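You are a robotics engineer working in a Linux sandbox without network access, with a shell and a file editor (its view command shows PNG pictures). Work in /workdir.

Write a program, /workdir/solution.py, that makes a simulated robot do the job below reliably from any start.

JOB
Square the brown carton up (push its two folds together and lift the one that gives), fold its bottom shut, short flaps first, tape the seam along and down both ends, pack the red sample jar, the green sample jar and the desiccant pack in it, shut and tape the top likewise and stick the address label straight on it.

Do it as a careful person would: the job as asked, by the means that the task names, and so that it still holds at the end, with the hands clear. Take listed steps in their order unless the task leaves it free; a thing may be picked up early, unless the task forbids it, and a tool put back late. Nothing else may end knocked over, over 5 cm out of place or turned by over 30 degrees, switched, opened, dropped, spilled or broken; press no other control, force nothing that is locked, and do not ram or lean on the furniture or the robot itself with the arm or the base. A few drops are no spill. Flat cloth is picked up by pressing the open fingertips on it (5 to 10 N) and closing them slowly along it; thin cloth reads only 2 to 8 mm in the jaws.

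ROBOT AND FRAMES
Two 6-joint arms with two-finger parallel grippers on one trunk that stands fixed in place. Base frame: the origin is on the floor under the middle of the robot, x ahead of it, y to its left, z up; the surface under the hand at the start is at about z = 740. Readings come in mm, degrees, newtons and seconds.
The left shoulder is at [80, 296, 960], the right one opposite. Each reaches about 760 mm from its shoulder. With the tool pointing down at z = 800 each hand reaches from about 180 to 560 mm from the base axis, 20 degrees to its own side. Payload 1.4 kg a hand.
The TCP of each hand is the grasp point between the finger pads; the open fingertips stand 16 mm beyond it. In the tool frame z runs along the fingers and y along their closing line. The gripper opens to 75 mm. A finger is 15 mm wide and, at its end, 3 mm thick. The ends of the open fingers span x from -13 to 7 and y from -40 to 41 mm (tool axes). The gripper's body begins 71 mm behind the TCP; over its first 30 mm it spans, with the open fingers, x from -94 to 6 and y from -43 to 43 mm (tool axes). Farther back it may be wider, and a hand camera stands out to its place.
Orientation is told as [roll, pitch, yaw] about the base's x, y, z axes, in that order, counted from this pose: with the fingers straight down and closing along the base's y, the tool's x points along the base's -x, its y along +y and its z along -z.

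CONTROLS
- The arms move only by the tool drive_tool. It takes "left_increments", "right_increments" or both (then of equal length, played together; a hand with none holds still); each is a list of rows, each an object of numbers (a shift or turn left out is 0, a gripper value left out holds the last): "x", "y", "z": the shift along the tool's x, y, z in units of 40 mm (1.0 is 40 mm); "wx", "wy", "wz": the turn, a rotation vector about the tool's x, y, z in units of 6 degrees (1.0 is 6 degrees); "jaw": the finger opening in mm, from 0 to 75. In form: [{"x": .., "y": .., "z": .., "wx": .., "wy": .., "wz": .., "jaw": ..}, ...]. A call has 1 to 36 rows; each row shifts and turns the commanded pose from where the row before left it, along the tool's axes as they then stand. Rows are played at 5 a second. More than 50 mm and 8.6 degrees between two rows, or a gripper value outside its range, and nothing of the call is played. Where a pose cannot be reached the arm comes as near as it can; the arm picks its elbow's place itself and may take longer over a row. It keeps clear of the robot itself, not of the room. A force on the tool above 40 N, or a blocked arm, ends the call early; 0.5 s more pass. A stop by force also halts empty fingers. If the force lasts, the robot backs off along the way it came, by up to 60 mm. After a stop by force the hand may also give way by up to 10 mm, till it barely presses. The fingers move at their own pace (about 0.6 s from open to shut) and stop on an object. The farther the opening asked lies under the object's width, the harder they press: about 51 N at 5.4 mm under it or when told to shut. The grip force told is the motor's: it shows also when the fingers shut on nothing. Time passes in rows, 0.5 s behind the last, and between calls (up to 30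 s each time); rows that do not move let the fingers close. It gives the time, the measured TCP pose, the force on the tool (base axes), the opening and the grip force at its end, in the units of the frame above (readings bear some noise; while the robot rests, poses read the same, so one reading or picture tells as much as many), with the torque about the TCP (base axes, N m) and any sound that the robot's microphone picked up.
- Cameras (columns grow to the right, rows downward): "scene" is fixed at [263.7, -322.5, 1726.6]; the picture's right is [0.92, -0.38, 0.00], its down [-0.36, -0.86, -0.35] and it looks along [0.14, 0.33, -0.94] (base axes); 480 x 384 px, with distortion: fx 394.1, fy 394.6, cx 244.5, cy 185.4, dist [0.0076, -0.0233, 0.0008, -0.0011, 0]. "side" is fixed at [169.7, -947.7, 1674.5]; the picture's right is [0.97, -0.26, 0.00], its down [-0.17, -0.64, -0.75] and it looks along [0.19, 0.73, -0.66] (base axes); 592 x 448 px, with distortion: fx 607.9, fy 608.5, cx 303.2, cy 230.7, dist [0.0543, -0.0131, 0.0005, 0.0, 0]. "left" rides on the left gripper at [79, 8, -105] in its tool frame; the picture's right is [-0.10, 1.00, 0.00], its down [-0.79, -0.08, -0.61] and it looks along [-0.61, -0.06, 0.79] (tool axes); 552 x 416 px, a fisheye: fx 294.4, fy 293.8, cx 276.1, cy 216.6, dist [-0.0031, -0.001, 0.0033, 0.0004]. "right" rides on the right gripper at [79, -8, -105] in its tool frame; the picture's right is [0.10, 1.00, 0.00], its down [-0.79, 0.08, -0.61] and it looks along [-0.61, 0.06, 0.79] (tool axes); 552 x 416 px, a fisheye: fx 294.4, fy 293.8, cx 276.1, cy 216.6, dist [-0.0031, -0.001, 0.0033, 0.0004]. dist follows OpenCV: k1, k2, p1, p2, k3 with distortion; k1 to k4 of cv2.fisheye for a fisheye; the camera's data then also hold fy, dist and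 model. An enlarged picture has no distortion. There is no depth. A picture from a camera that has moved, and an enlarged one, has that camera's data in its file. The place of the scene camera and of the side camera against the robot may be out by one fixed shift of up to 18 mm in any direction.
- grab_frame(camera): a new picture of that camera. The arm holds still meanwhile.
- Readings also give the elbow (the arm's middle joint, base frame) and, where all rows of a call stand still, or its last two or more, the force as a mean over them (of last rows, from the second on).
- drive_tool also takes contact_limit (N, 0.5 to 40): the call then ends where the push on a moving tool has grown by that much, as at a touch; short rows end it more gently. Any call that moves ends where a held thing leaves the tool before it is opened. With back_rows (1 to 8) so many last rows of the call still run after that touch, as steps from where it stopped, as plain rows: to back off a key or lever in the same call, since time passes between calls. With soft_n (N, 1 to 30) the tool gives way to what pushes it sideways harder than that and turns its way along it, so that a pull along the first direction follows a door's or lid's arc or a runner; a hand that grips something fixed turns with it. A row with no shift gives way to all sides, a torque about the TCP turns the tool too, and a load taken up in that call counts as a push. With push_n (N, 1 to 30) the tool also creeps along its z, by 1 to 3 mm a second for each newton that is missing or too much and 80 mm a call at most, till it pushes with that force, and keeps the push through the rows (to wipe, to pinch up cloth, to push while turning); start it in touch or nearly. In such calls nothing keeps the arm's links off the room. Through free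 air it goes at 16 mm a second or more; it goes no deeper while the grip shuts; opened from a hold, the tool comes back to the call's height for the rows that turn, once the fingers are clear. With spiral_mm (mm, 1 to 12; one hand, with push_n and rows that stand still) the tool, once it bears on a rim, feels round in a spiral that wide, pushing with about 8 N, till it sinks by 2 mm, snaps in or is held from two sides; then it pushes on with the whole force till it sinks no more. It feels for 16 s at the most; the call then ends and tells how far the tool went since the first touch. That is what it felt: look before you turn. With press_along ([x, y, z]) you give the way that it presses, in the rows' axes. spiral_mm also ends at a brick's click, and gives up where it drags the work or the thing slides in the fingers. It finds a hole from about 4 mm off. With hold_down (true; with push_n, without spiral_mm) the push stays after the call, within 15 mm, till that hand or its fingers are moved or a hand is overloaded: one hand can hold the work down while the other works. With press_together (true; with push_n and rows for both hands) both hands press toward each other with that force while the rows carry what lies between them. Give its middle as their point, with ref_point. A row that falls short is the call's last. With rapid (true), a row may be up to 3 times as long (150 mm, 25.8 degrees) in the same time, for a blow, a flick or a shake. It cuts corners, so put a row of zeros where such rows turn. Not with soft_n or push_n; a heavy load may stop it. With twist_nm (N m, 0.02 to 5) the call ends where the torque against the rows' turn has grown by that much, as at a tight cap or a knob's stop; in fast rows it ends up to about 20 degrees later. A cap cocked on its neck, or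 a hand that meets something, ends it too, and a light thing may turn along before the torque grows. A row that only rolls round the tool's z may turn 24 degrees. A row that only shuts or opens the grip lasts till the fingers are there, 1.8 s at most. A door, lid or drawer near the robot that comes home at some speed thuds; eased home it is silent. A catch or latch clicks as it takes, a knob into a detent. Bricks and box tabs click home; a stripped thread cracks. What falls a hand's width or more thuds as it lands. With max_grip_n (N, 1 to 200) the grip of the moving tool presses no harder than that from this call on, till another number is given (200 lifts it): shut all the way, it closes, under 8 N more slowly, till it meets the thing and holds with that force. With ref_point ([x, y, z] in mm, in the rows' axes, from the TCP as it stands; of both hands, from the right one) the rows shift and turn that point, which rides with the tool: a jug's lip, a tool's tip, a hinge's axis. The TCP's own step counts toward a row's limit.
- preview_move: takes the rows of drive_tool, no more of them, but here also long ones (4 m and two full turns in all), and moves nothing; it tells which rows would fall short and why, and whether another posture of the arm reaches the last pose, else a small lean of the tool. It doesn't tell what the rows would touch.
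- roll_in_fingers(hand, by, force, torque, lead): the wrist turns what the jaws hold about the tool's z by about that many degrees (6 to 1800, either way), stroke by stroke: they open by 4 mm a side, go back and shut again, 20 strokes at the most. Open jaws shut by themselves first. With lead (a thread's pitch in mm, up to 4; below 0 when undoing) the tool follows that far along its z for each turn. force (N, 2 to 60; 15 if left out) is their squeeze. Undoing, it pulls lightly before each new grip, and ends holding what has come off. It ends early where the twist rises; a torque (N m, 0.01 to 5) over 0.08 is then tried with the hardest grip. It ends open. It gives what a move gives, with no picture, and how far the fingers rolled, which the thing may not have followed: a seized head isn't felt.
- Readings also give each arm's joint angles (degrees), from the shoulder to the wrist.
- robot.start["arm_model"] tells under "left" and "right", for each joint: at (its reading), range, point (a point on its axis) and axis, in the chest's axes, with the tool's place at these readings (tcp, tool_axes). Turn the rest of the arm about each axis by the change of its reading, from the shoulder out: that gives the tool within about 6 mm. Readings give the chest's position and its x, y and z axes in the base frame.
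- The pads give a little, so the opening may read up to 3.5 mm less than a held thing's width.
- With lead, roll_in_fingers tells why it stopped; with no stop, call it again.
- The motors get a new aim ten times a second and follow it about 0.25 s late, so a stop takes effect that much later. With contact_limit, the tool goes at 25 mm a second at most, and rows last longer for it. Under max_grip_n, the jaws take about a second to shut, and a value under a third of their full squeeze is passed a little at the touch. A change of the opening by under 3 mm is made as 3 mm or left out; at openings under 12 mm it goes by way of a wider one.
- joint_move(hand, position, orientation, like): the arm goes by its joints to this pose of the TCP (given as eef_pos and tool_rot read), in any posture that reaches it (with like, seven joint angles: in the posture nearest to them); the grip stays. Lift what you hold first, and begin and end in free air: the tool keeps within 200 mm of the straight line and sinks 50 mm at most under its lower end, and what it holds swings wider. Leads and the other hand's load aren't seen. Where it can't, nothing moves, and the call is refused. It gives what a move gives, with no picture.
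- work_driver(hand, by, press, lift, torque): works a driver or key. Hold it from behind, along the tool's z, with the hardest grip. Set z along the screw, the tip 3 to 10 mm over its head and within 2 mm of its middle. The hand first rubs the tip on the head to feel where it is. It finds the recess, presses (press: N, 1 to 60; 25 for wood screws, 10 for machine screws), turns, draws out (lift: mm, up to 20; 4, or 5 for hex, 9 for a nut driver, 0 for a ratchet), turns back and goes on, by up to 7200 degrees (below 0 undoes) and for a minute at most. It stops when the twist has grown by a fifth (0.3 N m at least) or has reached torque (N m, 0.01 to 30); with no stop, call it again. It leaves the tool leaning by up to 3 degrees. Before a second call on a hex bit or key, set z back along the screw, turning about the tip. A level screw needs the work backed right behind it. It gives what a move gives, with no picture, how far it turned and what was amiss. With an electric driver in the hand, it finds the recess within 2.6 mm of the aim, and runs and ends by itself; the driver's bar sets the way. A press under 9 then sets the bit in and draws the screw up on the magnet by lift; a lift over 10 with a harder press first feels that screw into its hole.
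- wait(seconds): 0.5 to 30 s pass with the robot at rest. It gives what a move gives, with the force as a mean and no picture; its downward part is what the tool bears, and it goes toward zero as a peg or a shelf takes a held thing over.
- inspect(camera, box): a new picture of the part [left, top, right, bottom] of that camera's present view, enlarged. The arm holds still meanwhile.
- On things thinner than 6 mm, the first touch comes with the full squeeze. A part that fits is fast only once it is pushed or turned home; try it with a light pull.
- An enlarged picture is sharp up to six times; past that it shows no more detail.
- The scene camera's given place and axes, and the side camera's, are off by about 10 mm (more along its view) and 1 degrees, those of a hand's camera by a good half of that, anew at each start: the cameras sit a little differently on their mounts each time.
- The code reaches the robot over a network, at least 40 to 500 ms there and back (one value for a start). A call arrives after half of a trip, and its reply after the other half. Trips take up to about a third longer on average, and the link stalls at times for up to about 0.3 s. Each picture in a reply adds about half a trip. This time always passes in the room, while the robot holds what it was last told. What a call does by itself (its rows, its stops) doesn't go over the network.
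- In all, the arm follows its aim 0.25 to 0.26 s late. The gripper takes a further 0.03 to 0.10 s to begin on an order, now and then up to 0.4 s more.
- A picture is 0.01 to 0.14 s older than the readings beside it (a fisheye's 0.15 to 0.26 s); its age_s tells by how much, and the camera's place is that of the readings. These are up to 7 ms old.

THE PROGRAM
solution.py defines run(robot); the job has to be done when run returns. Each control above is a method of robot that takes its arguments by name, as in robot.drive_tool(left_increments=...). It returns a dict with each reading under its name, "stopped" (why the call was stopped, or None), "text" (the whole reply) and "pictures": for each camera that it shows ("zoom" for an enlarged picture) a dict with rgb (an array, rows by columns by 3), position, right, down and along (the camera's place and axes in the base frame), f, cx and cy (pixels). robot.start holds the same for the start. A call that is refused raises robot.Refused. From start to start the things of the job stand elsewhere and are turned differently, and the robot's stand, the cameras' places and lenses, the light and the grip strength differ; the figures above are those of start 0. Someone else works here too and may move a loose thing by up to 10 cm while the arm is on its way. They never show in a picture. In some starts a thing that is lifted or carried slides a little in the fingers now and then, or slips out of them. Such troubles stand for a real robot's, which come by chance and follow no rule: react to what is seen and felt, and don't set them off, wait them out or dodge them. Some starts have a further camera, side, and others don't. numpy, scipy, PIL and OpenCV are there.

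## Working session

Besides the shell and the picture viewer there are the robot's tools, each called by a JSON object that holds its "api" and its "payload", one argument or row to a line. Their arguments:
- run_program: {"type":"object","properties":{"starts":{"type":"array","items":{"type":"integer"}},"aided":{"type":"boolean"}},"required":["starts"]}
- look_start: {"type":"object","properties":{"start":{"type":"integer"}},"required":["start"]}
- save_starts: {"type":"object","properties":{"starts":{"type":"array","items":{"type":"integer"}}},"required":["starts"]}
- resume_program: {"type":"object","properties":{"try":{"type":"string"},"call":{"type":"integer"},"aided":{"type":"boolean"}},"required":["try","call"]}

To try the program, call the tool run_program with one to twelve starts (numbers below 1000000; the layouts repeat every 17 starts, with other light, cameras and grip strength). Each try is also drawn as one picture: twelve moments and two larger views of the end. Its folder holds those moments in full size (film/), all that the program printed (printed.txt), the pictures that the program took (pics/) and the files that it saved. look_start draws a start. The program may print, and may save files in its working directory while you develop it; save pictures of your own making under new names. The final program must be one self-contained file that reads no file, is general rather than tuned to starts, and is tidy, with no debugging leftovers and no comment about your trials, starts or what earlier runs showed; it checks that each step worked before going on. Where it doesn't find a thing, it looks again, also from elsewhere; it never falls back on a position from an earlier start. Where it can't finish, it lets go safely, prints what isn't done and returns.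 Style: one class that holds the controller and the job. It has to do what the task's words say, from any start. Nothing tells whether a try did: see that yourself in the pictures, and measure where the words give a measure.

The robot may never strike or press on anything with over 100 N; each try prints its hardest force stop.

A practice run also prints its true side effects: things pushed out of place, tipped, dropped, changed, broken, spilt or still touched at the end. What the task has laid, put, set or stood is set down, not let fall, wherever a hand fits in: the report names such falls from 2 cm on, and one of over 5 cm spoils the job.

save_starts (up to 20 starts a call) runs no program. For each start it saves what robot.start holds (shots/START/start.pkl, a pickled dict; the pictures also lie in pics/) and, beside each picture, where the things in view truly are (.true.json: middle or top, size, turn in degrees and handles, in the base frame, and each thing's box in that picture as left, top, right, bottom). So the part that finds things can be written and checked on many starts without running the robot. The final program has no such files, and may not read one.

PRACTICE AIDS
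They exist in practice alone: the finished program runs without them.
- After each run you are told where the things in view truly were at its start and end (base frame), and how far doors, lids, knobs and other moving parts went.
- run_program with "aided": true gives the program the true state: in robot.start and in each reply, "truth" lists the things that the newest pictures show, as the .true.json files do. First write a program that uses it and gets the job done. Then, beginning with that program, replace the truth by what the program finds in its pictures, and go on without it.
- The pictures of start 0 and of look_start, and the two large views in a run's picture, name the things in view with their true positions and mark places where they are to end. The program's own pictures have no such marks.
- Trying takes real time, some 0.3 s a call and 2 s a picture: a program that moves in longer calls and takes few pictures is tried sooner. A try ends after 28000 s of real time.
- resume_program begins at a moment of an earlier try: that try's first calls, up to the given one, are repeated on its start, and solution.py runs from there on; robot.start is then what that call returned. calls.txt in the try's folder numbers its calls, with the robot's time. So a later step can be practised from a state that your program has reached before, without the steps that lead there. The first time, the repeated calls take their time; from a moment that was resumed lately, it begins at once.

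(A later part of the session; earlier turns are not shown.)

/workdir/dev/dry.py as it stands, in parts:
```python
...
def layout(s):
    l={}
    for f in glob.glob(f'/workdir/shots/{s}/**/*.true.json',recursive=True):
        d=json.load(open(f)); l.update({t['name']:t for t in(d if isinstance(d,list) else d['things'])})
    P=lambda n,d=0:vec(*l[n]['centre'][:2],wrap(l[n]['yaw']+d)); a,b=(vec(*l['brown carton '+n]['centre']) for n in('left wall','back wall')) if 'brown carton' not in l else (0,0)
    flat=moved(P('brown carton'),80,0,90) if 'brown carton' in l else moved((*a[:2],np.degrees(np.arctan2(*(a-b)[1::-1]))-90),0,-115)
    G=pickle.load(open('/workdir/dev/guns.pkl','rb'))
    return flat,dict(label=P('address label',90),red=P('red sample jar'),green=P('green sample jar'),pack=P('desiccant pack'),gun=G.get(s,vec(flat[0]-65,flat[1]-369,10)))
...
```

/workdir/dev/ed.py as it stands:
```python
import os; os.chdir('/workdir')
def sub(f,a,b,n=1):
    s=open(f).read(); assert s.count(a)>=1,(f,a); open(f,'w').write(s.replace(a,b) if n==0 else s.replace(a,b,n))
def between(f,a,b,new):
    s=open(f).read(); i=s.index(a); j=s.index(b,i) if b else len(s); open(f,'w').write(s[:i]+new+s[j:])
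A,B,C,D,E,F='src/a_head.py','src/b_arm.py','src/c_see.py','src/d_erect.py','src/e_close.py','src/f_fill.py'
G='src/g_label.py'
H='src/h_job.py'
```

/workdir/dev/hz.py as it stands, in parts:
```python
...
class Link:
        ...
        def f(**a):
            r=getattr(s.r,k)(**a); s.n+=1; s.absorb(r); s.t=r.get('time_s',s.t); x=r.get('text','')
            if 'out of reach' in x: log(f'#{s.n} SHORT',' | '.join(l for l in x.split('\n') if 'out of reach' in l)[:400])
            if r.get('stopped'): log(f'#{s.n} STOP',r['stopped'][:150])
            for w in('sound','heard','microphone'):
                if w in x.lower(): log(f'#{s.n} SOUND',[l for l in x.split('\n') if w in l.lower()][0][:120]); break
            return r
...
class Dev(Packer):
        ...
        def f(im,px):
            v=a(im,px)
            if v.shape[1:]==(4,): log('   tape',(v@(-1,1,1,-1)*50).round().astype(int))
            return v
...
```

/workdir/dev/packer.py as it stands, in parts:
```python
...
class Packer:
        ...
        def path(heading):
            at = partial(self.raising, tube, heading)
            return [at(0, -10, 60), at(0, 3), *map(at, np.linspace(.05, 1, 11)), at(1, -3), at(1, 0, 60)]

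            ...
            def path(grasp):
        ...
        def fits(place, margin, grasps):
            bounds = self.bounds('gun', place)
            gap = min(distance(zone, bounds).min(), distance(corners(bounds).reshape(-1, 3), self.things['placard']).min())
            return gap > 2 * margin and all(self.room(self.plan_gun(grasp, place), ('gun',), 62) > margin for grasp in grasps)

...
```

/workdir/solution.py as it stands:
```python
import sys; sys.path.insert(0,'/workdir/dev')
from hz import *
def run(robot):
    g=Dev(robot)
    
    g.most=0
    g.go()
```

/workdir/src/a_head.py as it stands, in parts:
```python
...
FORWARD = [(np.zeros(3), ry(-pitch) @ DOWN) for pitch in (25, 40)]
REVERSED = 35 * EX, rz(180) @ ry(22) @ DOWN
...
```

```bash
cd /workdir && cat src/e_close.py
```

```text
    # ---- folding the flaps

    def facing(self, heading):
        """Describe the standing carton from the end that lies nearest to a heading."""
        if abs(wrap(self.carton[2] - heading)) > 90:
            self.carton[2] += 180
            self.carton[4:] = np.roll(self.carton[4:], 2)
        self.carton[2] = heading + wrap(self.carton[2] - heading)
        return self.carton[:3].copy()

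    def on_flap(self, place, side, angle, along=98, pitch=80, force=0, up=0, back=0, radius=55):
        """A hand that pinches a long flap at some angle; with a force it folds the flap and holds the carton down."""
        bend, (c, s) = rx(side * angle), cs(self.carton[3])
        point = vec(-80 * c * side, 80 * s * side, HINGE[self.stance] + up) + bend @ (along, CARD / 2 * side, radius)
        torque = side * (.5 - .055 * force * cs(angle)[1]) * (force > 0) * EX
        return local(place, point, bend @ aim(180, pitch), -force * EZ, (0, 0, back), torque)

    def bring(self, heading, shift=0):
        """Slide and turn the standing carton to a station: shut, between the fingertips; open, by a long flap."""
        for _ in range(4):
            now, goal = self.facing(heading), self.stations[heading] - shift * EY
            if norm((now - goal) * (.7, 1, 2.5)) < 27:
                return
            self.make_room()
            if self.shut():
                self.drag(goal)
                self.locate()
                continue
            goal = now + (goal - now) / max(1, abs(goal[2] - now[2]) / 70)

            def path(grasp):
                hand, side, turn, along, pitch = grasp
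                angle = self.carton[5 + side]

                def at(share, up, back=0):
                    return self.on_flap(now + (goal - now) * share + (0, 0, turn), side * round(cs(turn)[0]), angle,
                                        along, pitch, 0, up, back)

                return {hand: [at(0, 30, 45), at(0, 0), *(at(f, 4) for f in np.linspace(0, 1, 6)), at(1, -2), at(1, 30, 45)]}

            grasps = product((RIGHT, LEFT), (-1, 1), (0, 180), (0, 40, -40, 90), (20, 35, 50, 65))
            (hand, path), = path(self.choose(sorted(grasps, key=lambda g: abs(g[3])), path)).items()
            self.approach({hand: path[0]}, 60)
            self.move({hand: path[1]})
            self.pinch_card(hand)
            self.expect(goal)
            self.move({hand: path[2:-1]}, hold=1)
            self.grip(hand, 50)
            self.move({hand: path[-1]})
            self.locate()
        raise RuntimeError('the carton does not get to its station')

    def fold_pair(self, place, flaps, hinge, reach, torque, end, postures):
        """Overbend the flaps to the left and right of a place, both at once so that the carton does not slide.
        One that is ahead is pressed nearer to its hinge and harder."""
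        rest = dict(zip(HANDS, self.carton[flaps]))
        first = min(rest.values())

        def tip(hand, change, angle, off=4, share=0):
            lead = max(min(rest[hand], 60) - angle, 0)
            (c, s), side, radius = cs(angle + lead), SIDE[hand], reach - lead / 3.5
            point = (0, side * (hinge[0] - radius * s + off * c), HINGE[self.stance] + hinge[1] + radius * c + off * s)
            axes = aim(*vec(*postures[hand]) + (side * change[0], change[1] - max(angle - 70, 0) / 5, 0))
            return local(place, point, axes, vec(0, -side * c, -s) * share * torque / radius)

        def tips(change):
            moments = [(first, 40), (first, 10), (first, 4, .3),
                       *((angle, 4, min(1, .3 + (angle - first) / 10)) for angle in np.linspace(first + 3, end, 15)),
                       (end - 20, 4), (end - 40, 10), (end - 50, 45)]
            return {hand: [tip(hand, change, *moment) for moment in moments] for hand in HANDS}

        paths = tips(self.choose(product((0, 15, 30), (0, -7, -14)), tips, opening=0))
        self.approach({hand: path[0] for hand, path in paths.items()}, 0)
        self.move({hand: path[1:-3] for hand, path in paths.items()}, step=8, hold=2)
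        self.carton[flaps] = end * .55
        self.expect()
        self.move({hand: path[-3:] for hand, path in paths.items()})

    def fold_short(self):
        self.bring(90)
        self.fold_pair(self.facing(90) - (0, 0, 90), [5, 7], (116, -3), 62, 330, 124,
                       {LEFT: (-90, 52, 0), RIGHT: (90, 52, 0)})

    def roll_flap(self, flap, rest):
        """Pinch a long flap and fold it as far as it takes to get onto the short ones."""
        self.move({LEFT: flap(rest)})
        self.pinch_card(LEFT)
        self.move({LEFT: [flap(angle, force=5) for angle in np.linspace(rest, 35, 4)]}, step=8, turn=4)
        require(self.miss(LEFT) < 18, 'a long flap has jammed')

    def overbend(self, flap):
        self.move({LEFT: [flap(55, force=5), flap(77, force=5)]}, step=8, turn=5, hold=1)
        self.move({LEFT: [flap(60, force=2), flap(40)]}, step=8, turn=5)

    def fold_far(self):
        """Overbend the far long flap, while the right hand's open fingers keep the short ones down."""
        self.bring(90)
        place, rest = self.facing(90), self.carton[4]
        flap = partial(self.on_flap, place, -1)

        def wedge(height, pitch, y, force=0):
            return local(place, (0, y, HINGE[self.stance] + height), aim(-90, pitch), -force * EZ)

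        self.approach({LEFT: flap(rest, 160, up=15), RIGHT: wedge(110, 20, 30)}, {LEFT: 50, RIGHT: 75})
        self.move({RIGHT: [wedge(60, 8, 45), wedge(30, 4, 55), wedge(-28, 4, 55, 6)]}, step=12)
        self.roll_flap(flap, rest)
        self.move({LEFT: [flap(angle, force=5) for angle in (37, 42, 50)],
                   RIGHT: [wedge(10, 6, 55), wedge(55, 10, 50), wedge(110, 20, 35)]}, turn=5)
        self.park(RIGHT)
        self.overbend(flap)
        self.expect(flaps=(40, 85, self.carton[6], 85))
        self.grip(LEFT, 30)
        self.move({LEFT: flap(40, 160, up=15)}, step=20)

    def fold_near(self):
        """Overbend the near long flap, and turn the carton by it for taping."""
        self.bring(90)
        place, goal = self.facing(90), self.stations[TAPING] + (0, 0, 180)
        (far, rest), flap = self.carton[[4, 6]], partial(self.on_flap, place, 1)
        require(far > 22, 'the far flap is open')
        self.approach({LEFT: flap(rest, 160, up=15)}, 50)
        self.roll_flap(flap, rest)
        self.overbend(flap)
        self.expect(goal, flaps=(far, 85, 40, 85))
        flap = partial(self.on_flap, goal, 1, 40)
        self.move({LEFT: [*(self.on_flap(at, 1, 40, up=8) for at in np.linspace(place, goal, 6)), flap(up=-2)]}, turn=5)
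        self.grip(LEFT, 24)
        self.move({LEFT: flap(115, radius=105)}, step=20)

    def press_long(self):
        """Press both long flaps right down, so that they come to rest within one hand's span."""
        self.bring(TAPING)
        self.fold_pair(self.facing(TAPING), [6, 4], (81, 0), 58, 600, 90, {LEFT: (-45, 62, -30), RIGHT: (90, 58, 50)})

    # ---- taping

    @staticmethod
    def wielding(grasp, roller, axes, force=(0, 0, 0), weight=4.3):
        """The right hand on the gun, whose roller is to be at a point and press with a force."""
        shift, turn = grasp
        torque = np.cross(axes @ (BALANCE - ROLLER) / 1000, weight * EZ)
        return way(roller, axes @ turn, force + weight * EZ, (ROLLER - shift) @ turn, torque)

    def on_gun(self, grasp, place, up=0, weight=0):
        return self.wielding(grasp, spot(place, ROLLER + (29 + up) * EZ), rz(place[2]), weight=weight)

    def plan_gun(self, grasp, *places):
        return {RIGHT: [self.on_gun(grasp, place, up) for place in places for up in (0, 85)]}

    def take_gun(self, grasp):
        place = self.place['gun']
        self.transit(RIGHT, self.on_gun(grasp, place, 85), jaw=62)
        self.confirm('gun', RIGHT)
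        self.move({RIGHT: self.on_gun(grasp, place)}, step=10, hold=1)
        self.grip(RIGHT, 0)
        require(17 < self.width(RIGHT) < 27, 'the gun is not in the fingers')
        del self.things['gun']
        self.held = RIGHT, 'gun', partial(self.lay_gun, place)
        self.gun_home = place if self.gun_home is None else self.gun_home
        pitch = rotvec(rz(-place[2]) @ self.pose(RIGHT)[1] @ grasp[1].T)[1]
        self.grasp, self.load[RIGHT] = (grasp[0], ry(pitch) @ grasp[1]), (GUN - grasp[0]) @ grasp[1]

    def sight_gun(self, lifted):
        """See how the gun sits in the fingers: lying, how deep; lifted, how far it has rocked."""
        camera, (shift, turn) = self.view(self.shoot(RIGHT)), self.grasp
        position, axes = self.pose(RIGHT, camera['joints'])

        def grasp(x):
            return shift + x * (1, 1, not lifted), ry(x[2] * lifted) @ turn

        def score(x):
            shift, turn = grasp(x)
            return self.overlap(camera, [(hue, position + (points - 29 * EZ - shift) @ turn @ axes.T) for hue, points in ROLL])

        x = climb(score, (0, 0, 0), (6, 3, 5))[0]
        self.grasp = grasp(x)
        require(norm(x) < 15, 'the gun has slid in the fingers')

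    def lay_gun(self, place, over=90):
        self.transit(RIGHT, self.on_gun(self.grasp, place, over, 4.3), step=25)
        self.move({RIGHT: [self.on_gun(self.grasp, place, 12, 4.3), self.on_gun(self.grasp, place)]}, step=8, turn=4, hold=1)
        self.release(RIGHT, 62)
        self.note('gun', place)
        self.move({RIGHT: self.on_gun(self.grasp, place, 85)})

    def shift_gun(self, goal):
        self.take_gun(self.choose(FORWARD, lambda grasp: self.plan_gun(grasp, self.place['gun'], goal), without=('gun',), opening=62))
        self.move({RIGHT: self.on_gun(self.grasp, self.place['gun'], 20, 4.3)}, step=10)
        self.lay_gun(goal, 20)
        self.look_for('gun')

    def gun_astray(self):
        return self.gun_home is not None and norm((self.place['gun'] - self.gun_home) * (1, 1, 2)) > 25

    def return_gun(self):
        self.look_for('gun')
        self.shift_gun(self.gun_home)

    def ready_gun(self, zone, grasps):
        """See that the gun lies clear of a zone, and so that it can be taken by some grasps."""
        def fits(place, margin, grasps):
            bounds = self.bounds('gun', place)
            gap = min(distance(zone, bounds).min(), distance(corners(bounds).reshape(-1, 3), self.things['placard']).min())
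            return gap > 2 * margin and all(self.room(self.plan_gun(grasp, place), ('gun',), 62) > margin for grasp in grasps)

        if fits(self.place['gun'], 4, grasps):
            return
        now = self.place['gun']
        places = [vec(x, now[1] + y, heading) for x in np.arange(max(self.near_edge - 10, 280), 500, 20)
                  for y in range(-160, 121, 20) for heading in (-5, 10, 25, 35, 45)]
        places.sort(key=lambda place: norm(spot(place, BALANCE) - spot(now, BALANCE)) + abs(place[2] - 30))
        goal = next((place for margin in (10, 5) for place in places if fits(place, margin, (FORWARD[1], REVERSED))), None)
        require(goal is not None, 'there is no place for the gun')
        self.shift_gun(goal)

    def tape(self):
        """Hold the long flaps shut and run the gun up the far end, along the seam and down the near end."""
        self.bring(TAPING)
        self.look_for('gun')
        self.ready_gun(self.make_room(), [REVERSED])
        place, top = self.facing(TAPING), HINGE[self.stance] + CARD
        turn = rz(place[2])

        def roller(x, z, lean, push=0, weight=0):
            return self.wielding(self.grasp, spot(place, (x, 0, top + z)), turn @ rx(90) @ rz(lean - 90), turn @ (push, 0, -weight))

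        def rolling():
            return (self.point(RIGHT, (ROLLER - self.grasp[0]) @ self.grasp[1]) - spot(place, top * EZ)) @ turn

        def astride(x, y, z, force=0):
            return local(place, (x, y, top + z), aim(0, 32 + z / 12), -force * EZ)

        def amid(z, force=0):
            return local(place, (-15, 4, top + z), aim(-60, 52 + z / 8, -60), -force * EZ)

        self.approach({LEFT: astride(-75, 0, 100)}, 75)
        self.move({LEFT: [astride(-75, 0, 50 * (1 - f), 14 * f) for f in np.linspace(0, 1, 6)]}, step=10)
        self.move({LEFT: [astride(-75, 0, 0, force) for force in (22, 22, 14)]}, step=10, jaw=45)
        self.rival = self.stance, self.carton.copy()
        self.expect(flaps=[90] * 4)
        self.take_gun(REVERSED)
        self.sight_gun(False)
        self.move({RIGHT: self.on_gun(self.grasp, self.place['gun'], 90, 4.3)}, step=12)
        self.transit(RIGHT, roller(165, -50, 8), step=25)
        self.sight_gun(True)
        self.move({RIGHT: [roller(131, -50, 8), roller(131, -50, 8, -5)]}, step=6, hold=2)
        self.move({RIGHT: [roller(131, -30, 8, -6), roller(131, -8, 8, -6)]}, step=6)
        self.move({RIGHT: [roller(131, -8, 8), roller(135, 36, 8), roller(102, 36, 12)]}, step=8, hold=1)
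        self.move({RIGHT: [roller(102, 12, 12), roller(102, 12, 12, 0, 8)]}, step=6, hold=1)
        self.probe()
        require(abs(rolling()[2] - 12) < 10, 'the roller is not on top')
        self.move({RIGHT: roller(45, 12, 15, 0, 10)}, step=6)
        self.move({LEFT: [astride(-75, 0, 0), astride(-85, 0, 30), astride(-140, 60, 60)]}, step=12)
        self.park(LEFT)
        self.move({RIGHT: [roller(-20, 12, 20, 0, 9), roller(-85, 12, 25, 0, 9), roller(-112, 12, 35, 0, 8)]}, step=7, hold=1)
        top += rolling()[2] - 12
        self.move({RIGHT: [roller(-106, 14, 35), roller(-112, 26, 42), roller(-146, 22, 50), roller(-146, -16, 55)]}, step=6)
        self.transit(LEFT, amid(30), jaw=0)
        self.move({LEFT: [amid(0), amid(0, 12)]}, step=8)
        self.probe()
        self.move({RIGHT: [roller(-131, -16, 55), roller(-131, -16, 55, 5.5)]}, step=6, hold=1)
        self.probe()
        self.move({RIGHT: roller(-131, -55, 58, 5.5)}, step=6, hold=1)
        self.probe()
        self.move({RIGHT: roller(-131, -55, 36, 5)}, step=6, turn=4)
        self.probe()
        self.move({RIGHT: [roller(-131, -55, 36), roller(-170, -55, 45)]}, step=10)
        self.probe()
        self.stroked = True
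        self.move({LEFT: [amid(0), amid(30)]})
        self.park(LEFT)
        self.move({RIGHT: roller(-170, 100, 25)}, step=10)
        self.lay_gun(self.place['gun'])

    def inspect_tape(self):
        """See whether the tape runs along the whole seam and far enough down both ends."""
        place, top = self.facing(TAPING), HINGE[self.stance] + CARD

        def taped(camera, points):
            lines = spot(place, np.array(points)[:, None] + np.outer((-50, -8, 8, 50), EY))
            return (sample(camera['warm'], project(camera, lines)) @ (-1, 1, 1, -1) > .4).all()

        self.transit(RIGHT, (*self.pose(RIGHT, LOOKOUT), np.zeros(6)))
        far, near = ([(x, 0, top - z) for z in (14, 23, 32, 41)] for x in (118.4, -118.4))
        if (taped(self.view(self.shoot(RIGHT)), far) and taped(self.cameras[1], near)
                and taped(self.cameras[0], [(x, 0, top) for x in np.linspace(-108, 108, 19)])):
            self.taped.add(self.stance)
        self.stroked = False

    # ---- turning over

    def roll_quarter(self):
        """Squeeze the long walls, with the hands level so that their tips grip, and roll the carton a quarter turn."""
        self.bring(TAPING)
        along, low, high, shift, stance = (0, 117, 118.4, 14, ON_END) if self.stance == INVERTED else (-44, 118.4, 98, 0, UPRIGHT)
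        start, goal = moved(self.facing(TAPING), along, 0), self.stations[TAPING] + (0, 0, 2)

        def squeeze(posture, angle, up=0, force=8, out=0, weight=0):
            axes = {LEFT: aim(posture[0], 78, posture[1]), RIGHT: ry(posture[2] + angle) @ rx(90) @ DOWN @ ry(12.5)}
            place, height = start + (goal - start) * angle / 90, vec(low, high) @ cs(angle) + up
            return {hand: local(place, (0, side * (83.4 + out), height), axes[hand], (0, -side * force, weight), (-5, 0, 16))
                    for hand, side in SIDE.items()}

        def plan(posture):
            return both(*(squeeze(posture, *moment) for moment in ((0, 15, 0, 30), (0,), (45,), (90, -3), (90, 15, 0, 30))))

        posture = self.choose(product((-45, -55, -38), (-45, -75, -100), (248, 243, 253, 258)), plan,
                              good=6, without=('carton', 'gun', *GOODS))
        self.make_room(plan(posture))
        at = partial(squeeze, posture)
        self.approach(at(0, 15, 0, 30), {LEFT: 0, RIGHT: 60})
        self.move(both(at(0, 0, 0, 5), at(0, 0, 0, -1), at(0)), step=6, hold=1)
        require(max(map(self.miss, HANDS)) < 20, 'the carton is not between the fingers')
        self.rival, self.stance = (self.stance, self.carton.copy()), stance
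        self.expect(moved(goal, shift, 0), 90, [90 * (stance == ON_END)] * 4)
        for angles in ((0, 10, 20), (30, 40, 50), (60, 70, 80, 90)):
            self.move(both(*(at(angle, 16, weight=.9) for angle in angles)), step=10, turn=4)
            self.probe()
            require(max(map(self.miss, HANDS)) < 25, 'the carton has slipped')
        self.move(both(at(90, -3), at(90, -1, 0), at(90, 0, 0, 10), at(90, 15, 0, 30)), step=8)

    def probe(self, at=None):
        pass
```

```bash
cd /workdir && cat src/f_fill.py src/g_label.py dev/hz.py dev/stub.sh dev/go.sh dev/dryall.sh
```

```text
    # ---- the goods

    def look_for(self, name):
        """Find a thing again, from above where it was and then from further off."""
        last = self.place[name]
        hand = RIGHT if name == 'gun' or last[1] < -40 else LEFT
        middle = spot(last, (100 * (name == 'gun'), 0, 0))
        self.park(OTHER[hand])
        for shift, height in (((0, 0, 0), 290), ((0, 0, 0), 380), ((-60, -60, 0), 330), ((-60, 80, 0), 330)):
            place = self.find(name, self.look_from_above(hand, middle + shift, height), last)
            if place is not None:
                return self.note(name, place)
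        self.park(hand)
        place = self.find(name, self.view(self.shoot('scene')))
        require(place is not None, f'the {name} is lost')
        self.note(name, place)

    def confirm(self, name, hand):
        """Make sure, from the waiting hand, that a thing has not been moved."""
        seen = self.find(name, self.view(self.shoot(hand)), self.place[name])
        if seen is not None and norm((seen - self.place[name])[:2]) > 12:
            self.note(name, seen)
            raise RuntimeError(f'the {name} has been moved')

    def inside(self, place):
        """Whether a place lies in the open carton."""
        return self.stance == UPRIGHT and (abs(vec(*(place - self.carton[:3])[:2], 0) @ rz(self.carton[2])) < (115, 80, 1)).all()

    def holding(self, name, place, pitch, share=0):
        """A hand on one of the goods, or some share of the way up into the free; the place's heading is the hand's."""
        up = 2 * CARD + 188 * share if self.inside(place) else 70 * share
        return local(place, up * EZ + ((-17, 0, 19) if name == 'pack' else (0, 0, 30)), aim(0, pitch), at=(-4, 0, 2))

    def plan_grasp(self, name, hand, pitch, place):
        return {hand: [self.holding(name, place, pitch, share) for share in (0, .5, 1)]}

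    def grasp_at(self, name, place, hand, pitch, least=2):
        """The place with the heading from which a hand best gets at one of the goods there, or None."""
        headings = (place[2], wrap(place[2] + 180)) if name == 'pack' else sorted(range(-90, 121, 15), key=abs)
        return self.best([vec(*place[:2], heading) for heading in headings], partial(self.plan_grasp, name, hand, pitch),
                         least=least, without=(name,), opening=68)

    def carry(self, name, hand, pitch, pick, drop):
        self.park(OTHER[hand])
        self.transit(hand, self.holding(name, pick, pitch, 1), jaw=70)
        self.confirm(name, hand)
        self.move({hand: self.holding(name, pick, pitch)}, step=10, hold=1)
        self.grip(hand, 0, max_grip_n=30)
        self.held = hand, name, partial(self.set_down, name, hand, pitch, pick)
        position, axes = self.target[hand][:2]
        self.load[hand] = (corners(self.things.pop(name))[0] - position) @ axes
        require(36 < self.width(hand) < 56, f'the {name} is not in the fingers')
        self.move({hand: self.holding(name, pick, pitch, 1)})
        self.set_down(name, hand, pitch, drop)

    def set_down(self, name, hand, pitch, place):
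        self.transit(hand, self.holding(name, place, pitch, 1), step=25)
        self.move({hand: [self.holding(name, place, pitch, share) for share in (.2, 0)]}, step=10, hold=1)
        require(self.width(hand) > 30, f'the {name} has slipped')
        self.release(hand, min(self.width(hand) + 14, 75))
        self.note(name, place)
        self.move({hand: self.holding(name, place, pitch, 1)})

    def put_aside(self, name, zone):
        """Move one of the goods to a free spot beside a zone, if it can be to one from which it can be packed."""
        now, reach = self.place[name], 20 * (name == 'pack')
        others = joined(boxes for other, boxes in self.things.items() if other != name)
        spots = np.array(list(product(np.arange(max(self.near_edge + 40, 280), 620, 20),
                                      np.arange(-440, self.place['label'][1] + 200, 20), [TABLE + 20])))
        spots = spots[(cdist(spots, zone).min(1) > 46 + reach) & (distance(spots, others) > 62 + reach)]
        spots = spots[np.argsort(norm(spots[:, :2] - now[:2]) + 2 * norm(spots[:, :2] - (330, -30)))]
        picks = [(hand, pitch, self.grasp_at(name, now, hand, pitch)) for hand in HANDS for pitch in (10, 25, 40, 48)]
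        picks = sorted((pick for pick in picks if pick[2] is not None),
                       key=lambda pick: -min(6, self.room(self.plan_grasp(name, *pick), (name,), 68)))
        for handy, at, heading in product((True, False), spots[::2], (60, 30, 90, 0) if name == 'pack' else [0]):
            place = vec(*at[:2], heading)
            if not handy or self.grasp_at(name, place, RIGHT, SLOTS[name][2], 6) is not None:
                for hand, pitch, pick in picks:
                    drop = self.grasp_at(name, place, hand, pitch)
                    if drop is not None:
                        return self.carry(name, hand, pitch, pick, drop)
        raise RuntimeError(f'there is no free spot for the {name}')

    def pack(self):
        """Set the next of the goods into the carton, or first bring it nearer if it lies too far off."""
        name = GOODS[len(self.packed)]
        heading, ahead, pitch = SLOTS[name]
        self.bring(heading)
        self.look_for(name)
        pick = self.grasp_at(name, self.place[name], RIGHT, pitch)
        if pick is not None:
            self.carry(name, RIGHT, pitch, pick, moved(self.facing(heading), ahead, 0))
        elif not self.inside(self.place[name]):
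            return self.put_aside(name, self.make_room())
        self.packed.append(name)
        del self.things[name]

    # ---- the label

    def see_label(self, origin, axes):
        """The label's place in a plane over the carton, or None."""
        camera = self.view(self.shoot('scene', origin, 200))
        camera |= {'position': (camera['position'] - origin) @ axes, 'axes': axes.T @ camera['axes']}
        parts = [('bare', 2, 0, 0, 57, 38), ('bare', -1, 0, 0, 69, 50)]
        place, score = self.match(camera, (0, 0), (95, 70), 0, parts, range(-24, 25, 4), 1)
        return place if score > .5 else None

    def take_label(self):
        """Pinch the end that stands out from the feeder and draw the label off; the carton may have to make way."""
        self.look_for('label')
        feeder = self.place['label']

        def plan(option):
            self.things['carton'] = self.boards(np.r_[self.stations[TAPING] - option[0] * EY, self.carton[3:]])
            return {LEFT: [local(feeder, (x, 0, z), aim(0, *option[1:])) for x, z in ((-90, 85), (-40, 75), (-70, 84), (-110, 160))]}

        option = self.choose(product((0, 40, 70, 100), (65, 55), (90, -90)), plan, without=('feeder',), opening=30)
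        path = plan(option)[LEFT]
        self.expect()
        self.bring(TAPING, option[0])
        self.transit(LEFT, path[0], jaw=30)
        self.move({LEFT: path[1]}, step=8, hold=1)
        self.grip(LEFT, 0)
        self.move({LEFT: path[2:]}, step=10)
        sheet = np.array(list(product((-17, 40, 97), (-38, 38), [0]))) @ (rz(feeder[2]) @ ry(40)).T
        self.load[LEFT], self.held = TIP + sheet @ path[-1][1], (LEFT, 'label', partial(self.return_label, path))

    def return_label(self, path):
        self.transit(LEFT, shifted(path[-1], 30 * EZ), step=20)
        self.move({LEFT: [shifted(path[1], 85 * EZ), path[1]]}, step=8)
        self.release(LEFT, 20)
        self.move({LEFT: path[0]})

    def stick_label(self):
        """Lay the label on a long flap, along the seam, and pin it there while the left hand lets go."""
        if not self.held:
            self.take_label()
        place, top = moved(self.facing(TAPING), 0, -38), HINGE[UPRIGHT] + CARD
        roll = -90 * np.sign(self.load[LEFT][-1, 1])

        def lay(x, z):
            return local(place, (x, 0, top + z), aim(0, 70, roll))

        def pin(z, force=0):
            return local(place, (32, 0, top + z), aim(100, 35), -force * EZ)

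        self.transit(LEFT, lay(-40, 110), step=20)
        self.move({LEFT: lay(-35, 75)}, step=8, hold=3)
        axes = rz(place[2]) @ ry(37)
        seen = self.see_label(self.point(LEFT) + axes @ (40, 0, 0), axes)
        if seen is None:
            self.release(LEFT, 0)
        require(seen is not None, 'the label is not in the fingers')
        place = moved(place, 0, -seen[1], -seen[2])
        self.move({LEFT: [lay(-35, 70), lay(-32, 50), lay(-35, 30), lay(-38, 18)]}, step=6)
        self.probe()
        self.transit(RIGHT, pin(40), jaw=0)
        self.move({RIGHT: [pin(0), pin(0, 8)]}, step=8, hold=1)
        self.release(LEFT, 12)
        self.labelled = 'laid'
        self.move({LEFT: [lay(-80, 18), lay(-140, 60)]}, step=8)
        self.move({RIGHT: [pin(0), pin(40)]})

    def smooth_label(self):
        """Make sure that the label lies straight, and stroke it down."""
        place, top = moved(self.facing(TAPING), 0, -38), HINGE[UPRIGHT] + CARD
        seen = self.see_label(spot(place, top * EZ), rz(place[2]))
        require(seen is not None and abs(seen[2]) < 8, 'the label does not lie straight on the carton')
        place = moved(place, *seen)

        def stroke(option):
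            moments = (48, 25, 0), (48, 0, 0), (48, 0, 7), (-50, 0, 7), (-50, 0, 0), (-50, 25, 0)
            return {option[0]: [local(place, (x, 0, top + z), aim(0, option[1]), -force * EZ) for x, z, force in moments]}

        (hand, path), = stroke(self.choose(product(HANDS, (25, 40, 10)), stroke)).items()
        for opening in (12, 38, 62):
            self.transit(hand, path[0], jaw=opening)
            self.move({hand: path[1:]}, step=8)
            self.probe()
        self.labelled = 'stuck'
"practice harness around packer.Packer: logs, saved states, truth"
import pickle, builtins, copy, sys, traceback, time, os, warnings
import numpy as np
from packer import *
warnings.simplefilter('ignore'); np.set_printoptions(precision=1,suppress=True,linewidth=220)
def log(*a):
    with open('log.txt','a') as f: builtins.print(*a,file=f)
class Halt(BaseException): pass
def shot(run,n):
    n,p,t=pickle.load(open(f'/workdir/runs/{run}/shot_{n}.pkl','rb')); p['rgb']=cv2.imdecode(p.pop('png'),1); return Packer.develop(p,p['name'],p['joints'])
class Link:
    def __init__(s,robot): s.r=robot; s.start=robot.start; s.Refused=robot.Refused; s.n=0; s.truth={}; s.seen=[]; s.absorb(robot.start); s.t=0
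    def absorb(s,r):
        if r.get('truth'): s.seen=[t['name'] for t in r['truth']]; s.truth.update({t['name'].replace('brown carton ','').replace('brown ',''):t|{'n':s.n} for t in r['truth']})
    def __getattr__(s,k):
        def f(**a):
            r=getattr(s.r,k)(**a); s.n+=1; s.absorb(r); s.t=r.get('time_s',s.t); x=r.get('text','')
            if 'out of reach' in x: log(f'#{s.n} SHORT',' | '.join(l for l in x.split('\n') if 'out of reach' in l)[:400])
            if r.get('stopped'): log(f'#{s.n} STOP',r['stopped'][:150])
            for w in('sound','heard','microphone'):
                if w in x.lower(): log(f'#{s.n} SOUND',[l for l in x.split('\n') if w in l.lower()][0][:120]); break
            return r
        return f
class Dev(Packer):
    def __init__(g,robot): super().__init__(Link(robot)); g.shots=[]
    def mark(g,name,quiet=False):
        d={k:v for k,v in g.__dict__.items() if k not in('robot','shots','clouds','loud','cameras','until','most')}; d['held']=d['held'] and (*d['held'][:2],None); d['reading']={k:v for k,v in g.reading.items() if k!='pictures'}
        pickle.dump((d,g.robot.n,g.robot.truth),open(f'at_{name}.pkl','wb')); quiet or log(f'== {name} call {g.robot.n} t={g.robot.t}')
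    def resume(g,run,name):
        d,g.robot.n,g.robot.truth=pickle.load(open(f'/workdir/runs/{run}/at_{name}.pkl','rb')); g.__dict__.update(d); old=g.__dict__.pop('shut',None)
        if old is not None:
            g.taped={INVERTED}|({UPRIGHT} if name=='tape2' else set()); g.tries[UPRIGHT,'press_long']=1; g.gun_home=vec(347,-570,10)
            if name=='tape2': g.expect(flaps=[90]*4)
        if type(g.robot.r).__name__=='Fake': g.robot.r.adopt(g)
    def parked(g,n):
        g.command=dict(PARKED); g.resync_targets(); g.robot.n=n; g.reading=g.robot.start
    def shoot(g,*a,**k):
        p=super().shoot(*a,**k); pickle.dump((g.robot.n,{k:v for k,v in p.items() if k not in('light','warm','hues','evidence','rgb')}|{'png':cv2.imencode('.png',p['rgb'])[1]},copy.deepcopy(g.robot.truth)),open(f'shot_{g.robot.n}.pkl','wb')); return p
    def T(g,n): return g.robot.truth.get(n)
    def mine(g,x):
        "a true place in the program's frame"
        true,pl=g.gauge; return moved(pl,*((vec(*x[:2],TABLE)-spot(true,(0,0,0)))@rz(true[2]))[:2],x[2]-true[2])
    def calibrate(g):
        super().calibrate(); t=g.T('carton')
        if t: g.gauge=moved((*t['centre'][:2],t['yaw']),80,0,90),g.carton[:3].copy(); log('gauge',g.gauge[1]-g.gauge[0])
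    def angs(g,tag='',fresh=True):
        if not g.robot.truth: return
        if fresh: g.robot.grab_frame(camera='scene')
        o=[''.join(w[0] for w in n.split())+'='+str(round(t['now'])) for n,t in sorted(g.robot.truth.items()) if 'now' in t and t['n']>=g.robot.n-2*(not fresh) and n not in('back wall','left wall') and (abs(t['now'])>3.5)]
        a,b,c=g.T('left wall'),g.T('right wall'),g.T('carton'); m=''
        if a and b and hasattr(g,'gauge'): m=(vec(*a['centre'])+b['centre'])/2; m=f"{g.mine((*m[:2],c['yaw']))} z={m[2]:.0f} tilt={c['tilt']}"+'?'*(min(a['n'],b['n'],c['n'])<g.robot.n-2)
        log(f'#{g.robot.n}',tag,*o,m)
    def locate(g,*a,**k):
        try: super().locate(*a,**k)
        finally: g.angs(f'seen {g.carton.round().astype(int)} |',False); g.mark(str(g.robot.n),True)
    def measure(g,cams):
        pickle.dump((g.stance,g.carton.copy(),g.rival),open(f'prior_{g.robot.n}.pkl','wb')); super().measure(cams)
    def peek(g,cam='side',at=None,r=220):
        if type(g.robot.r).__name__=='Fake': return
        if cam in HANDS or at is None: g.robot.grab_frame(camera=cam); return
        cam=cam if cam in g.given else 'scene'; g.mount.setdefault(cam,np.zeros(6)); Packer.shoot(g,cam,vec(*at),r)
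    def st(g,h,tag=''):
        p,R=g.pose(h); t=g.target[h]; log(f"#{g.robot.n} {tag} {h[0]} tip={g.point(h)} e={p-t[0]} er={rotvec(R@t[1].T)} F={vec(*g.reading[h+'_ft_force'])} w={g.width(h)}")
    def steps(g,*names):
        try:
            for n in names:
                if callable(n): n(g); g.mark(n.__name__)
                else: getattr(g,n.split(':')[0].rstrip('2'))(*n.split(':')[1:]); g.mark(n.replace(':','_'))
        except Exception as e: log('FAILED',repr(e),[f'{f.name}:{f.lineno}' for f in traceback.extract_tb(e.__traceback__)[1:]],'\n  ',traceback.extract_tb(e.__traceback__)[-1 if type(e)!=RuntimeError else max(-2,-len(traceback.extract_tb(e.__traceback__)))].line); g.mark('failed')
    until=None; most=99; troubles=0
    def next_step(g):
        s=super().next_step(); n=s.__name__ if s else 'done'; log(f'#{g.robot.n} t={g.robot.t:.0f} -> {n}')
        if g.until and g.until(g,n): raise Halt
        return s
    def go(g):
        import packer
        def pr(*a):
            e=sys.exc_info()[1]
            if e is None: return log(*a)
            log(f'#{g.robot.n} TROUBLE',str(e)[:140],' '.join(f'{f.name}:{f.lineno}' for f in traceback.extract_tb(e.__traceback__)[1:] if 'hz.py' not in f.filename)); g.troubles+=1; g.mark(f'trouble{g.robot.n}',True); g.snap()
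            if g.troubles>g.most: raise Halt
        packer.print=pr
        try: g.work()
        except Halt: log('halted')
        except Exception as e: log('CRASH',repr(e),[f'{f.name}:{f.lineno}' for f in traceback.extract_tb(e.__traceback__)[1:]])
        g.mark('end')
    def snap(g):
        if type(g.robot.r).__name__=='Fake': return
        g.peek('side',spot(g.carton,(0,0,100)) if g.carton is not None else None,330); g.angs('snap',False)
        for h in HANDS: g.st(h)
    def see_label(g,*a):
        p=super().see_label(*a); log('   label seen',p); return p
    def inspect_tape(g):
        import packer; a=packer.sample
        def f(im,px):
            v=a(im,px)
            if v.shape[1:]==(4,): log('   tape',(v@(-1,1,1,-1)*50).round().astype(int))
            return v
        packer.sample=f
        try: super().inspect_tape()
        finally: packer.sample=a
    loud=False
    def move(g,paths,**k):
        try: super().move(paths,**k)
        finally:
            if g.loud:
                f=sys._getframe(1); g.angs(f'{f.f_code.co_name}:{f.f_lineno}',g.loud>1) if g.loud>1 else 0
                for h in paths: g.st(h,f'{f.f_code.co_name}:{f.f_lineno}')
    def probe(g,at=None):
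        if type(g.robot.r).__name__=='Fake': return
        f=sys._getframe(1); g.peek('side',spot(g.carton,(0,0,HINGE[g.stance]+40)) if at is None else at,getattr(g,'pr',230)); t=g.T('address label'); t and t['n']>=g.robot.n and g.stance==UPRIGHT and log('  label',g.mine((*t['centre'][:2],t['yaw'])),t['centre'][2],t.get('tilt'),t.get('size')); g.angs(f'probe {f.f_code.co_name}:{f.f_lineno}',False)
        for h in HANDS:
            if norm(g.command[h]-PARKED[h])>1: g.st(h)
        if g.grasp is not None and len(g.load[RIGHT]):
            at=(ROLLER-g.grasp[0])@g.grasp[1]; o=spot(g.carton,(0,0,HINGE[g.stance]+CARD)); C=rz(g.carton[2]); mine=[(g.point(RIGHT,(p-g.grasp[0])@g.grasp[1])-o)@C for p in(ROLLER,vec(93.5,18.2,0),vec(0,0,0))]
            log('   roller,centre,handle',*mine,'z axis',g.pose(RIGHT)[1]@g.grasp[1].T@EZ@C)
            t,a,b,c=g.T('blue tape gun'),g.T('left wall'),g.T('right wall'),g.T('carton')
            if t and t['n']>=g.robot.n-1:
                m=(vec(*a['centre'])+b['centre'])/2; m[2]=o[2]; C=rz(-35+wrap(c['yaw']+35,180))
                log('   TRUE centre,handle',*[(vec(*x)-m)@C for x in(t['centre'],*t.get('handles',[]))],'tilt',t['tilt'],'yaw',t['yaw'],c['yaw'])
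    def sight_gun(g,lifted):
        a=g.grasp
        try: super().sight_gun(lifted)
        finally: log('   sight',lifted,g.grasp[0],rotvec(g.grasp[1]@REVERSED[1].T),'was',a[0],rotvec(a[1]@REVERSED[1].T))
#!/bin/bash
# stub.sh RUN MARK ['python statements before go']
cat > /workdir/solution.py <<X
import sys; sys.path.insert(0,'/workdir/dev')
from hz import *
def run(robot):
    g=Dev(robot)
    $( [ "$1" != - ] && echo "g.resume('$1','$2')" )
    $3
    g.go()
X
cd /workdir; bash dev/build.sh
#!/bin/bash
# go.sh [n last pictures] [cols] [scale] [run glob]: log and montage of the last run
cd /workdir; rm -f /tmp/m.png; d=$(ls -d runs/${4:-*} | tail -1); echo $d; sed 's/array//g; s/  */ /g' $d/log.txt | cut -c1-${W:-210} | tail -${L:-60}
[ "${1:-0}" -gt 0 ] && python3 dev/mont.py /tmp/m.png ${2:-4} ${3:-0.7} $(ls $d/pics/*.png | grep -v "${X:-zzz}" | tail -$1); true
#!/bin/bash
cd /workdir; bash dev/stub.sh - - "g.most=0"
export OMP_NUM_THREADS=1 OPENBLAS_NUM_THREADS=1
python3 dev/dry.py 0,1,2,3,4,5,6,7,8 > /tmp/dry1.txt 2>&1 & python3 dev/dry.py 9,10,11,12,13,14,15,16 > /tmp/dry2.txt 2>&1; wait
cat /tmp/dry1.txt /tmp/dry2.txt | grep -v "OFFSET\|== trouble\|halted${1:+\|$1}" | tr '\n' ' ' | sed "s/-- start/\n--/g; s/  */ /g; s/\. / /g; s/\[ /[/g; s/ \]/]/g; s/\.\]/]/g; s/'//g; s/tight //g; s/== end//g" | cut -c1-1000
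```

```bash
cd /workdir && cat dev/dry.py dev/lab.py && cat dev/fake.py | head -120
```

```text
"python3 dry.py STARTS : runs solution.py on the kinematic stand-in, believing what is expected"
import sys,os,glob,json,importlib; sys.path[:0]=['/workdir/dev','/workdir']; os.makedirs('/tmp/dry',exist_ok=True); os.chdir('/tmp/dry')
import hz,packer
from hz import *
from fake import Fake
def layout(s):
    l={}
    for f in glob.glob(f'/workdir/shots/{s}/**/*.true.json',recursive=True):
        d=json.load(open(f)); l.update({t['name']:t for t in(d if isinstance(d,list) else d['things'])})
    P=lambda n,d=0:vec(*l[n]['centre'][:2],wrap(l[n]['yaw']+d)); a,b=(vec(*l['brown carton '+n]['centre']) for n in('left wall','back wall')) if 'brown carton' not in l else (0,0)
    flat=moved(P('brown carton'),80,0,90) if 'brown carton' in l else moved((*a[:2],np.degrees(np.arctan2(*(a-b)[1::-1]))-90),0,-115)
    G=pickle.load(open('/workdir/dev/guns.pkl','rb'))
    return flat,dict(label=P('address label',90),red=P('red sample jar'),green=P('green sample jar'),pack=P('desiccant pack'),gun=G.get(s,vec(flat[0]-65,flat[1]-369,10)))
AP=int(os.environ.get('AP',12))
class Dry(Dev):
    S=0
    def calibrate(g):
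        g.park(); g.carton=np.r_[layout(g.S)[0],2,0,0,0,0]; g.note_placard(g.carton)
    def survey(g):
        J=np.random.default_rng(g.S+int(os.environ.get('J',0))*100)
        for n,p in layout(g.S)[1].items(): g.note(n,p+(J.uniform(-1,1,3)*((40,40,20) if n=='gun' else (6,6,3)) if os.environ.get('J') else 0))
        g.surveyed()
    def shoot(g,n,*a): return {'name':n,'warm':0}
    def view(g,p): return p
    def find(g,name,camera,near=None): return g.place[name]
    def locate(g,*a,**k): g.park(); g.rival=None; g.expect()
    def glance(g,*a): pass
    def see_label(g,*a): return np.zeros(3)
    def next_step(g):
        s=Packer.next_step(g)
        if os.environ.get('V'): hz.log('->',s and s.__name__)
        return s
    def inspect_tape(g):
        g.cameras=[{'warm':0}]*3; a,b=packer.sample,packer.project; packer.project=lambda c,p:p; packer.sample=lambda im,p:np.tile([0,1,1,0],(len(p),1))
        Packer.inspect_tape(g); packer.sample,packer.project=a,b
    def angs(g,*a,**k): pass
    def st(g,*a): pass
    def mark(g,name,quiet=False):
        if name in('failed','end') or os.environ.get('V'): hz.log(f'== {name} call {g.robot.n} t={g.robot.t} cpu={time.process_time()-g.t0:.0f}')
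    def move(g,paths,**k):
        def off(h,w): return norm(forward(h,g.solve(h,w)[0])[0]-forward(h,g.solve(h,(*w[:2],np.zeros(6)))[0])[0])
        for h,p in paths.items():
            o=[off(h,w) for w in (p if isinstance(p,list) else [p])]; f=sys._getframe(1)
            if max(o)-off(h,g.target[h])>85 or o[-1]>102: hz.log('  OFFSET',f.f_code.co_name,f.f_lineno,h,round(off(h,g.target[h])),round(max(o)),round(o[-1]))
        P={h:[g.target[h]]+(p if isinstance(p,list) else [p]) for h,p in paths.items()}; worst={}; names=[n for n in g.things if n!='carton']; f=sys._getframe(1)
        for i in range(len(P[h])-1):
            for u in(.33,.67,1):
                W={h:(p[i][0]+(p[i+1][0]-p[i][0])*u,p[i][1]@turned(rotvec(p[i][1].T@p[i+1][1])*u),p[i][2]+(p[i+1][2]-p[i][2])*u) for h,p in P.items()}
                W={h:W.get(h,g.target[h]) for h in HANDS}; B={h:g.body(h,W[h]) for h in HANDS}; C=[g.body(h,q=g.solve(h,W[h])[0]) for h in HANDS]
                for key,v in [('hla'[u]+'hla'[w],min(cdist(a[u],b[w]).min(initial=999) for a,b in([B.values()]+[C]*(1 not in(u,w))))-(7,-5,66)[u]-(7,-5,66)[w]-8) for u in range(3) for w in range(3)]+[(h[0]+':'+n,v) for h in paths for n,v in zip(['self']+names,g.gaps(B[h],[g.things[n] for n in names])[1:])]+[(h[0]+':reach',g.solve(h,W[h])[1]) for h in paths]: worst[key]=min(worst.get(key,99),round(v))
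        worst={k:v for k,v in worst.items() if v<5 and not(f.f_code.co_name in('carry','set_down','take_gun','lay_gun','take_label') and k[2:] in(f.f_locals.get('name','gun' if 'gun' in f.f_code.co_name else 'feeder'),))}
        if worst: hz.log('  tight',f.f_code.co_name,f.f_lineno,worst)
        Packer.move(g,paths,**k)
    def point(g,h,at=TIP): t=g.target[h]; return t[0]+t[1]@at
    def miss(g,h): return 0
    def width(g,h): return g.fakew
    def pinch_card(g,h): g.grip(h,0)
    def carry(g,*a): g.fakew=48; hz.log(' carry',a[0],a[1][0]+str(a[2]),*a[3:5] if os.environ.get('V') else [a[4][:2].round()]); super().carry(*a)
    def take_gun(g,gr): g.fakew=22; super().take_gun(gr)
    def shift_gun(g,p): hz.log(' gun',g.place['gun'],p); super().shift_gun(p)
    def probe(g,*a): pass
    def sight_gun(g,l): pass
    def drag(g,p): hz.log(' drag',g.carton[:3],p); super().drag(p)
    def grip(g,h,w,**k): super().grip(h,w,**k)
if __name__=='__main__':
    hz.Dev=Dry; hz.log=lambda *a:print(*a); import solution
    for s in(range(17) if sys.argv[1]=='all' else map(int,sys.argv[1].split(','))):
        print('-- start',s,flush=True); Dry.S=s; Dry.t0=time.process_time(); solution.run(Fake(pickle.load(open(f'/workdir/shots/{s}/start.pkl','rb'))))
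import sys; sys.path.insert(0,'/workdir/dev')
from dry import *
import hz; hz.log=print
def mk(s=0):
    Dry.S=s; Dry.t0=0; g=Dry(Fake(pickle.load(open(f'/workdir/shots/{s}/start.pkl','rb')))); g.calibrate(); g.survey(); return g
def mg(g,h,W): return ' '.join(f'{g.solve(h,w)[1]:3.0f}' for w in W)
def lim(g,h,w):
    q,m=g.solve(h,w); return f'{m:.0f}:{q.round().astype(int)}'
"kinematic stand-in for the robot: no pictures, things stay where the program believes them"
from packer import *
class Fake:
    class Refused(Exception): pass
    def __init__(s,start):
        s.start=dict(start); s.q={h:np.delete(vec(*start[h+'_joint angles']),2) for h in HANDS}; s.w={h:75. for h in HANDS}; s.t=0; s.path=[]
    def adopt(s,g): s.q=dict(g.command); s.w=dict(g.jaw)
    def reply(s):
        r={'stopped':None,'text':'','time_s':round(s.t)}
        for h in HANDS: r[h+'_joint angles']=np.insert(s.q[h],2,0).tolist(); r[h+'_grip_width']=s.w[h]; r[h+'_ft_force']=[0,0,0]
        return r
    def drive_tool(s,**a):
        n=0
        for h in HANDS:
            p,R=forward(h,s.q[h])[:2]
            for row in a.get(h+'_increments',[]):
                d=vec(*[row.get(k,0) for k in'xyz'])*40; w=vec(*[row.get('w'+k,0) for k in'xyz'])*6
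                assert norm(d)<=50 and norm(w)<=8.6,('row too long',d,w)
                p=p+R@d; R=R@turned(w); s.w[h]=row.get('jaw',s.w[h]); n=len(a[h+'_increments'])
            s.q[h]=inverse(h,p,R)[0]
        s.t+=.2*n+.7; return s.reply()
    def joint_move(s,**a): return s.reply()
    def grab_frame(s,**a): return s.reply()
    def wait(s,**a): return s.reply()
```

```bash
cd /workdir && python3 - <<'E'
import sys; sys.path.insert(0,'/workdir/dev')
from ed import *
sub(E,"""        goal = next((place for margin in (10, 5) for place in places if fits(place, margin, (FORWARD[1], REVERSED))), None)
""","""        wishes = [(margin, [FORWARD[1], *wanted]) for wanted in ([REVERSED], grasps) for margin in (10, 5)]
        goal = next((place for wish in wishes for place in places if fits(place, *wish)), None)
""")
E
bash dev/stub.sh - - "g.most=0"; export OMP_NUM_THREADS=1 OPENBLAS_NUM_THREADS=1; (V=1 python3 dev/dry.py 7 | grep -v OFFSET | cut -c1-200 > /tmp/d7.txt &  python3 dev/dry.py 10 | grep -v OFFSET | cut -c1-200 > /tmp/d10.txt; wait); cat /tmp/d7.txt /tmp/d10.txt; python3 - <<'E'
import sys; sys.path.insert(0,'/workdir/dev')
from lab import *
for s in range(17): f,l=layout(s); print(s,f.round(),{k:v.round().astype(int).tolist() for k,v in l.items()})
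E
```

```text
-- start 7
-> calibrate
-> survey
-> open_flat
 carry red l10 [315.  -5.   0.] [315. 160.   0.]
 carry green l10 [386. 106.   0.] [415. 140.   0.]
-> lock_tube
-> stand_up
-> fold_short
-> fold_far
  tight roll_flap 1292 {'hh': -2}
  tight roll_flap 1294 {'hh': -10}
  tight fold_far 1313 {'hh': -10}
-> fold_near
-> press_long
-> tape
 gun [ 358. -624.   10.] [ 380. -664.   35.]
-> inspect_tape
-> roll_quarter
  tight roll_quarter 1524 {'r:reach': 3}
  tight roll_quarter 1527 {'r:reach': 3}
-> roll_quarter
  tight roll_quarter 1524 {'r:reach': 3}
  tight roll_quarter 1527 {'r:reach': 3}
-> pack
 carry red r45 [315. 160.  45.] [ 515.4 -199.2  -33. ]
-> pack
 carry green l10 [415. 140.   0.] [315.   0.  45.]
-> pack
 carry green r10 [315.   0.  45.] [ 467.6 -168.2  -33. ]
-> pack
#192 TROUBLE there is no free spot for the pack pack:1625 put_aside:1613
== trouble192 call 192 t=576 cpu=14
halted
== end call 192 t=576 cpu=14
-- start 10
 gun [ 378. -419.    2.] [ 480. -579.   25.]
 drag [ 346.8 -118.     2. ] [ 430. -215.    0.]
#38 TROUBLE no free way for the left hand lock_tube:1170 transit:500 route:491
halted
== end call 38 t=107 cpu=11
0 [ 412. -150.    0.] {'label': [527, 190, 0], 'red': [300, 237, 121], 'green': [424, 189, -6], 'pack': [430, 304, -174], 'gun': [347, -519, 10]}
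1 [ 519. -199.    1.] {'label': [571, 132, 11], 'red': [323, -84, 158], 'green': [394, 214, -178], 'pack': [395, 102, -1], 'gun': [454, -568, 10]}
2 [ 523. -288.   17.] {'label': [703, 62, -33], 'red': [569, 140, 179], 'green': [451, 72, 68], 'pack': [564, 8, 129], 'gun': [508, -616, 25]}
3 [ 416. -207.  -41.] {'label': [514, 126, -22], 'red': [260, 90, 144], 'green': [371, 293, -78], 'pack': [374, 79, 29], 'gun': [329, -522, 0]}
4 [ 516. -171.   -4.] {'label': [614, 110, 14], 'red': [494, 137, -35], 'green': [410, 79, 158], 'pack': [395, 160, 4], 'gun': [451, -540, 10]}
5 [ 462. -200.    0.] {'label': [577, 140, 0], 'red': [456, 249, 157], 'green': [355, 51, -69], 'pack': [314, 248, 79], 'gun': [397, -569, 10]}
6 [ 543. -190.   24.] {'label': [574, 134, 2], 'red': [423, 61, 62], 'green': [309, 303, -32], 'pack': [393, 156, 158], 'gun': [478, -559, 10]}
7 [ 423. -255.    0.] {'label': [577, 40, 0], 'red': [315, -5, -73], 'green': [386, 106, -114], 'pack': [485, 42, 97], 'gun': [358, -624, 10]}
8 [ 398. -176.   17.] {'label': [598, 135, 28], 'red': [476, 290, -89], 'green': [345, 167, 54], 'pack': [444, 124, 101], 'gun': [333, -545, 10]}
9 [ 496. -279.   -5.] {'label': [582, 83, 16], 'red': [371, 117, 11], 'green': [448, 181, 72], 'pack': [428, -8, 50], 'gun': [431, -648, 10]}
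10 [ 347. -118.    2.] {'label': [459, 185, -7], 'red': [287, 152, -107], 'green': [457, 312, -74], 'pack': [322, 253, -69], 'gun': [378, -419, 2]}
11 [ 512. -200.    0.] {'label': [627, 140, 0], 'red': [366, 53, -166], 'green': [372, 137, -15], 'pack': [530, 259, 138], 'gun': [447, -569, 10]}
12 [ 542. -165.   83.] {'label': [569, 68, -19], 'red': [401, 271, -14], 'green': [405, 54, 136], 'pack': [381, 156, -98], 'gun': [384, -557, 15]}
13 [ 512. -300.    0.] {'label': [627, 40, 0], 'red': [628, -69, 99], 'green': [409, 80, -90], 'pack': [499, 64, -16], 'gun': [447, -669, 10]}
14 [ 491. -115.   -3.] {'label': [673, 240, -7], 'red': [450, 153, -171], 'green': [495, 326, -4], 'pack': [417, 257, -98], 'gun': [426, -484, 10]}
15 [ 460. -169.   34.] {'label': [538, 218, -1], 'red': [335, 162, -137], 'green': [440, 202, -28], 'pack': [476, 100, 27], 'gun': [395, -538, 10]}
16 [ 512. -250.    0.] {'label': [627, 90, 0], 'red': [367, 44, -23], 'green': [420, 181, -123], 'pack': [524, 170, 40], 'gun': [447, -619, 10]}
```

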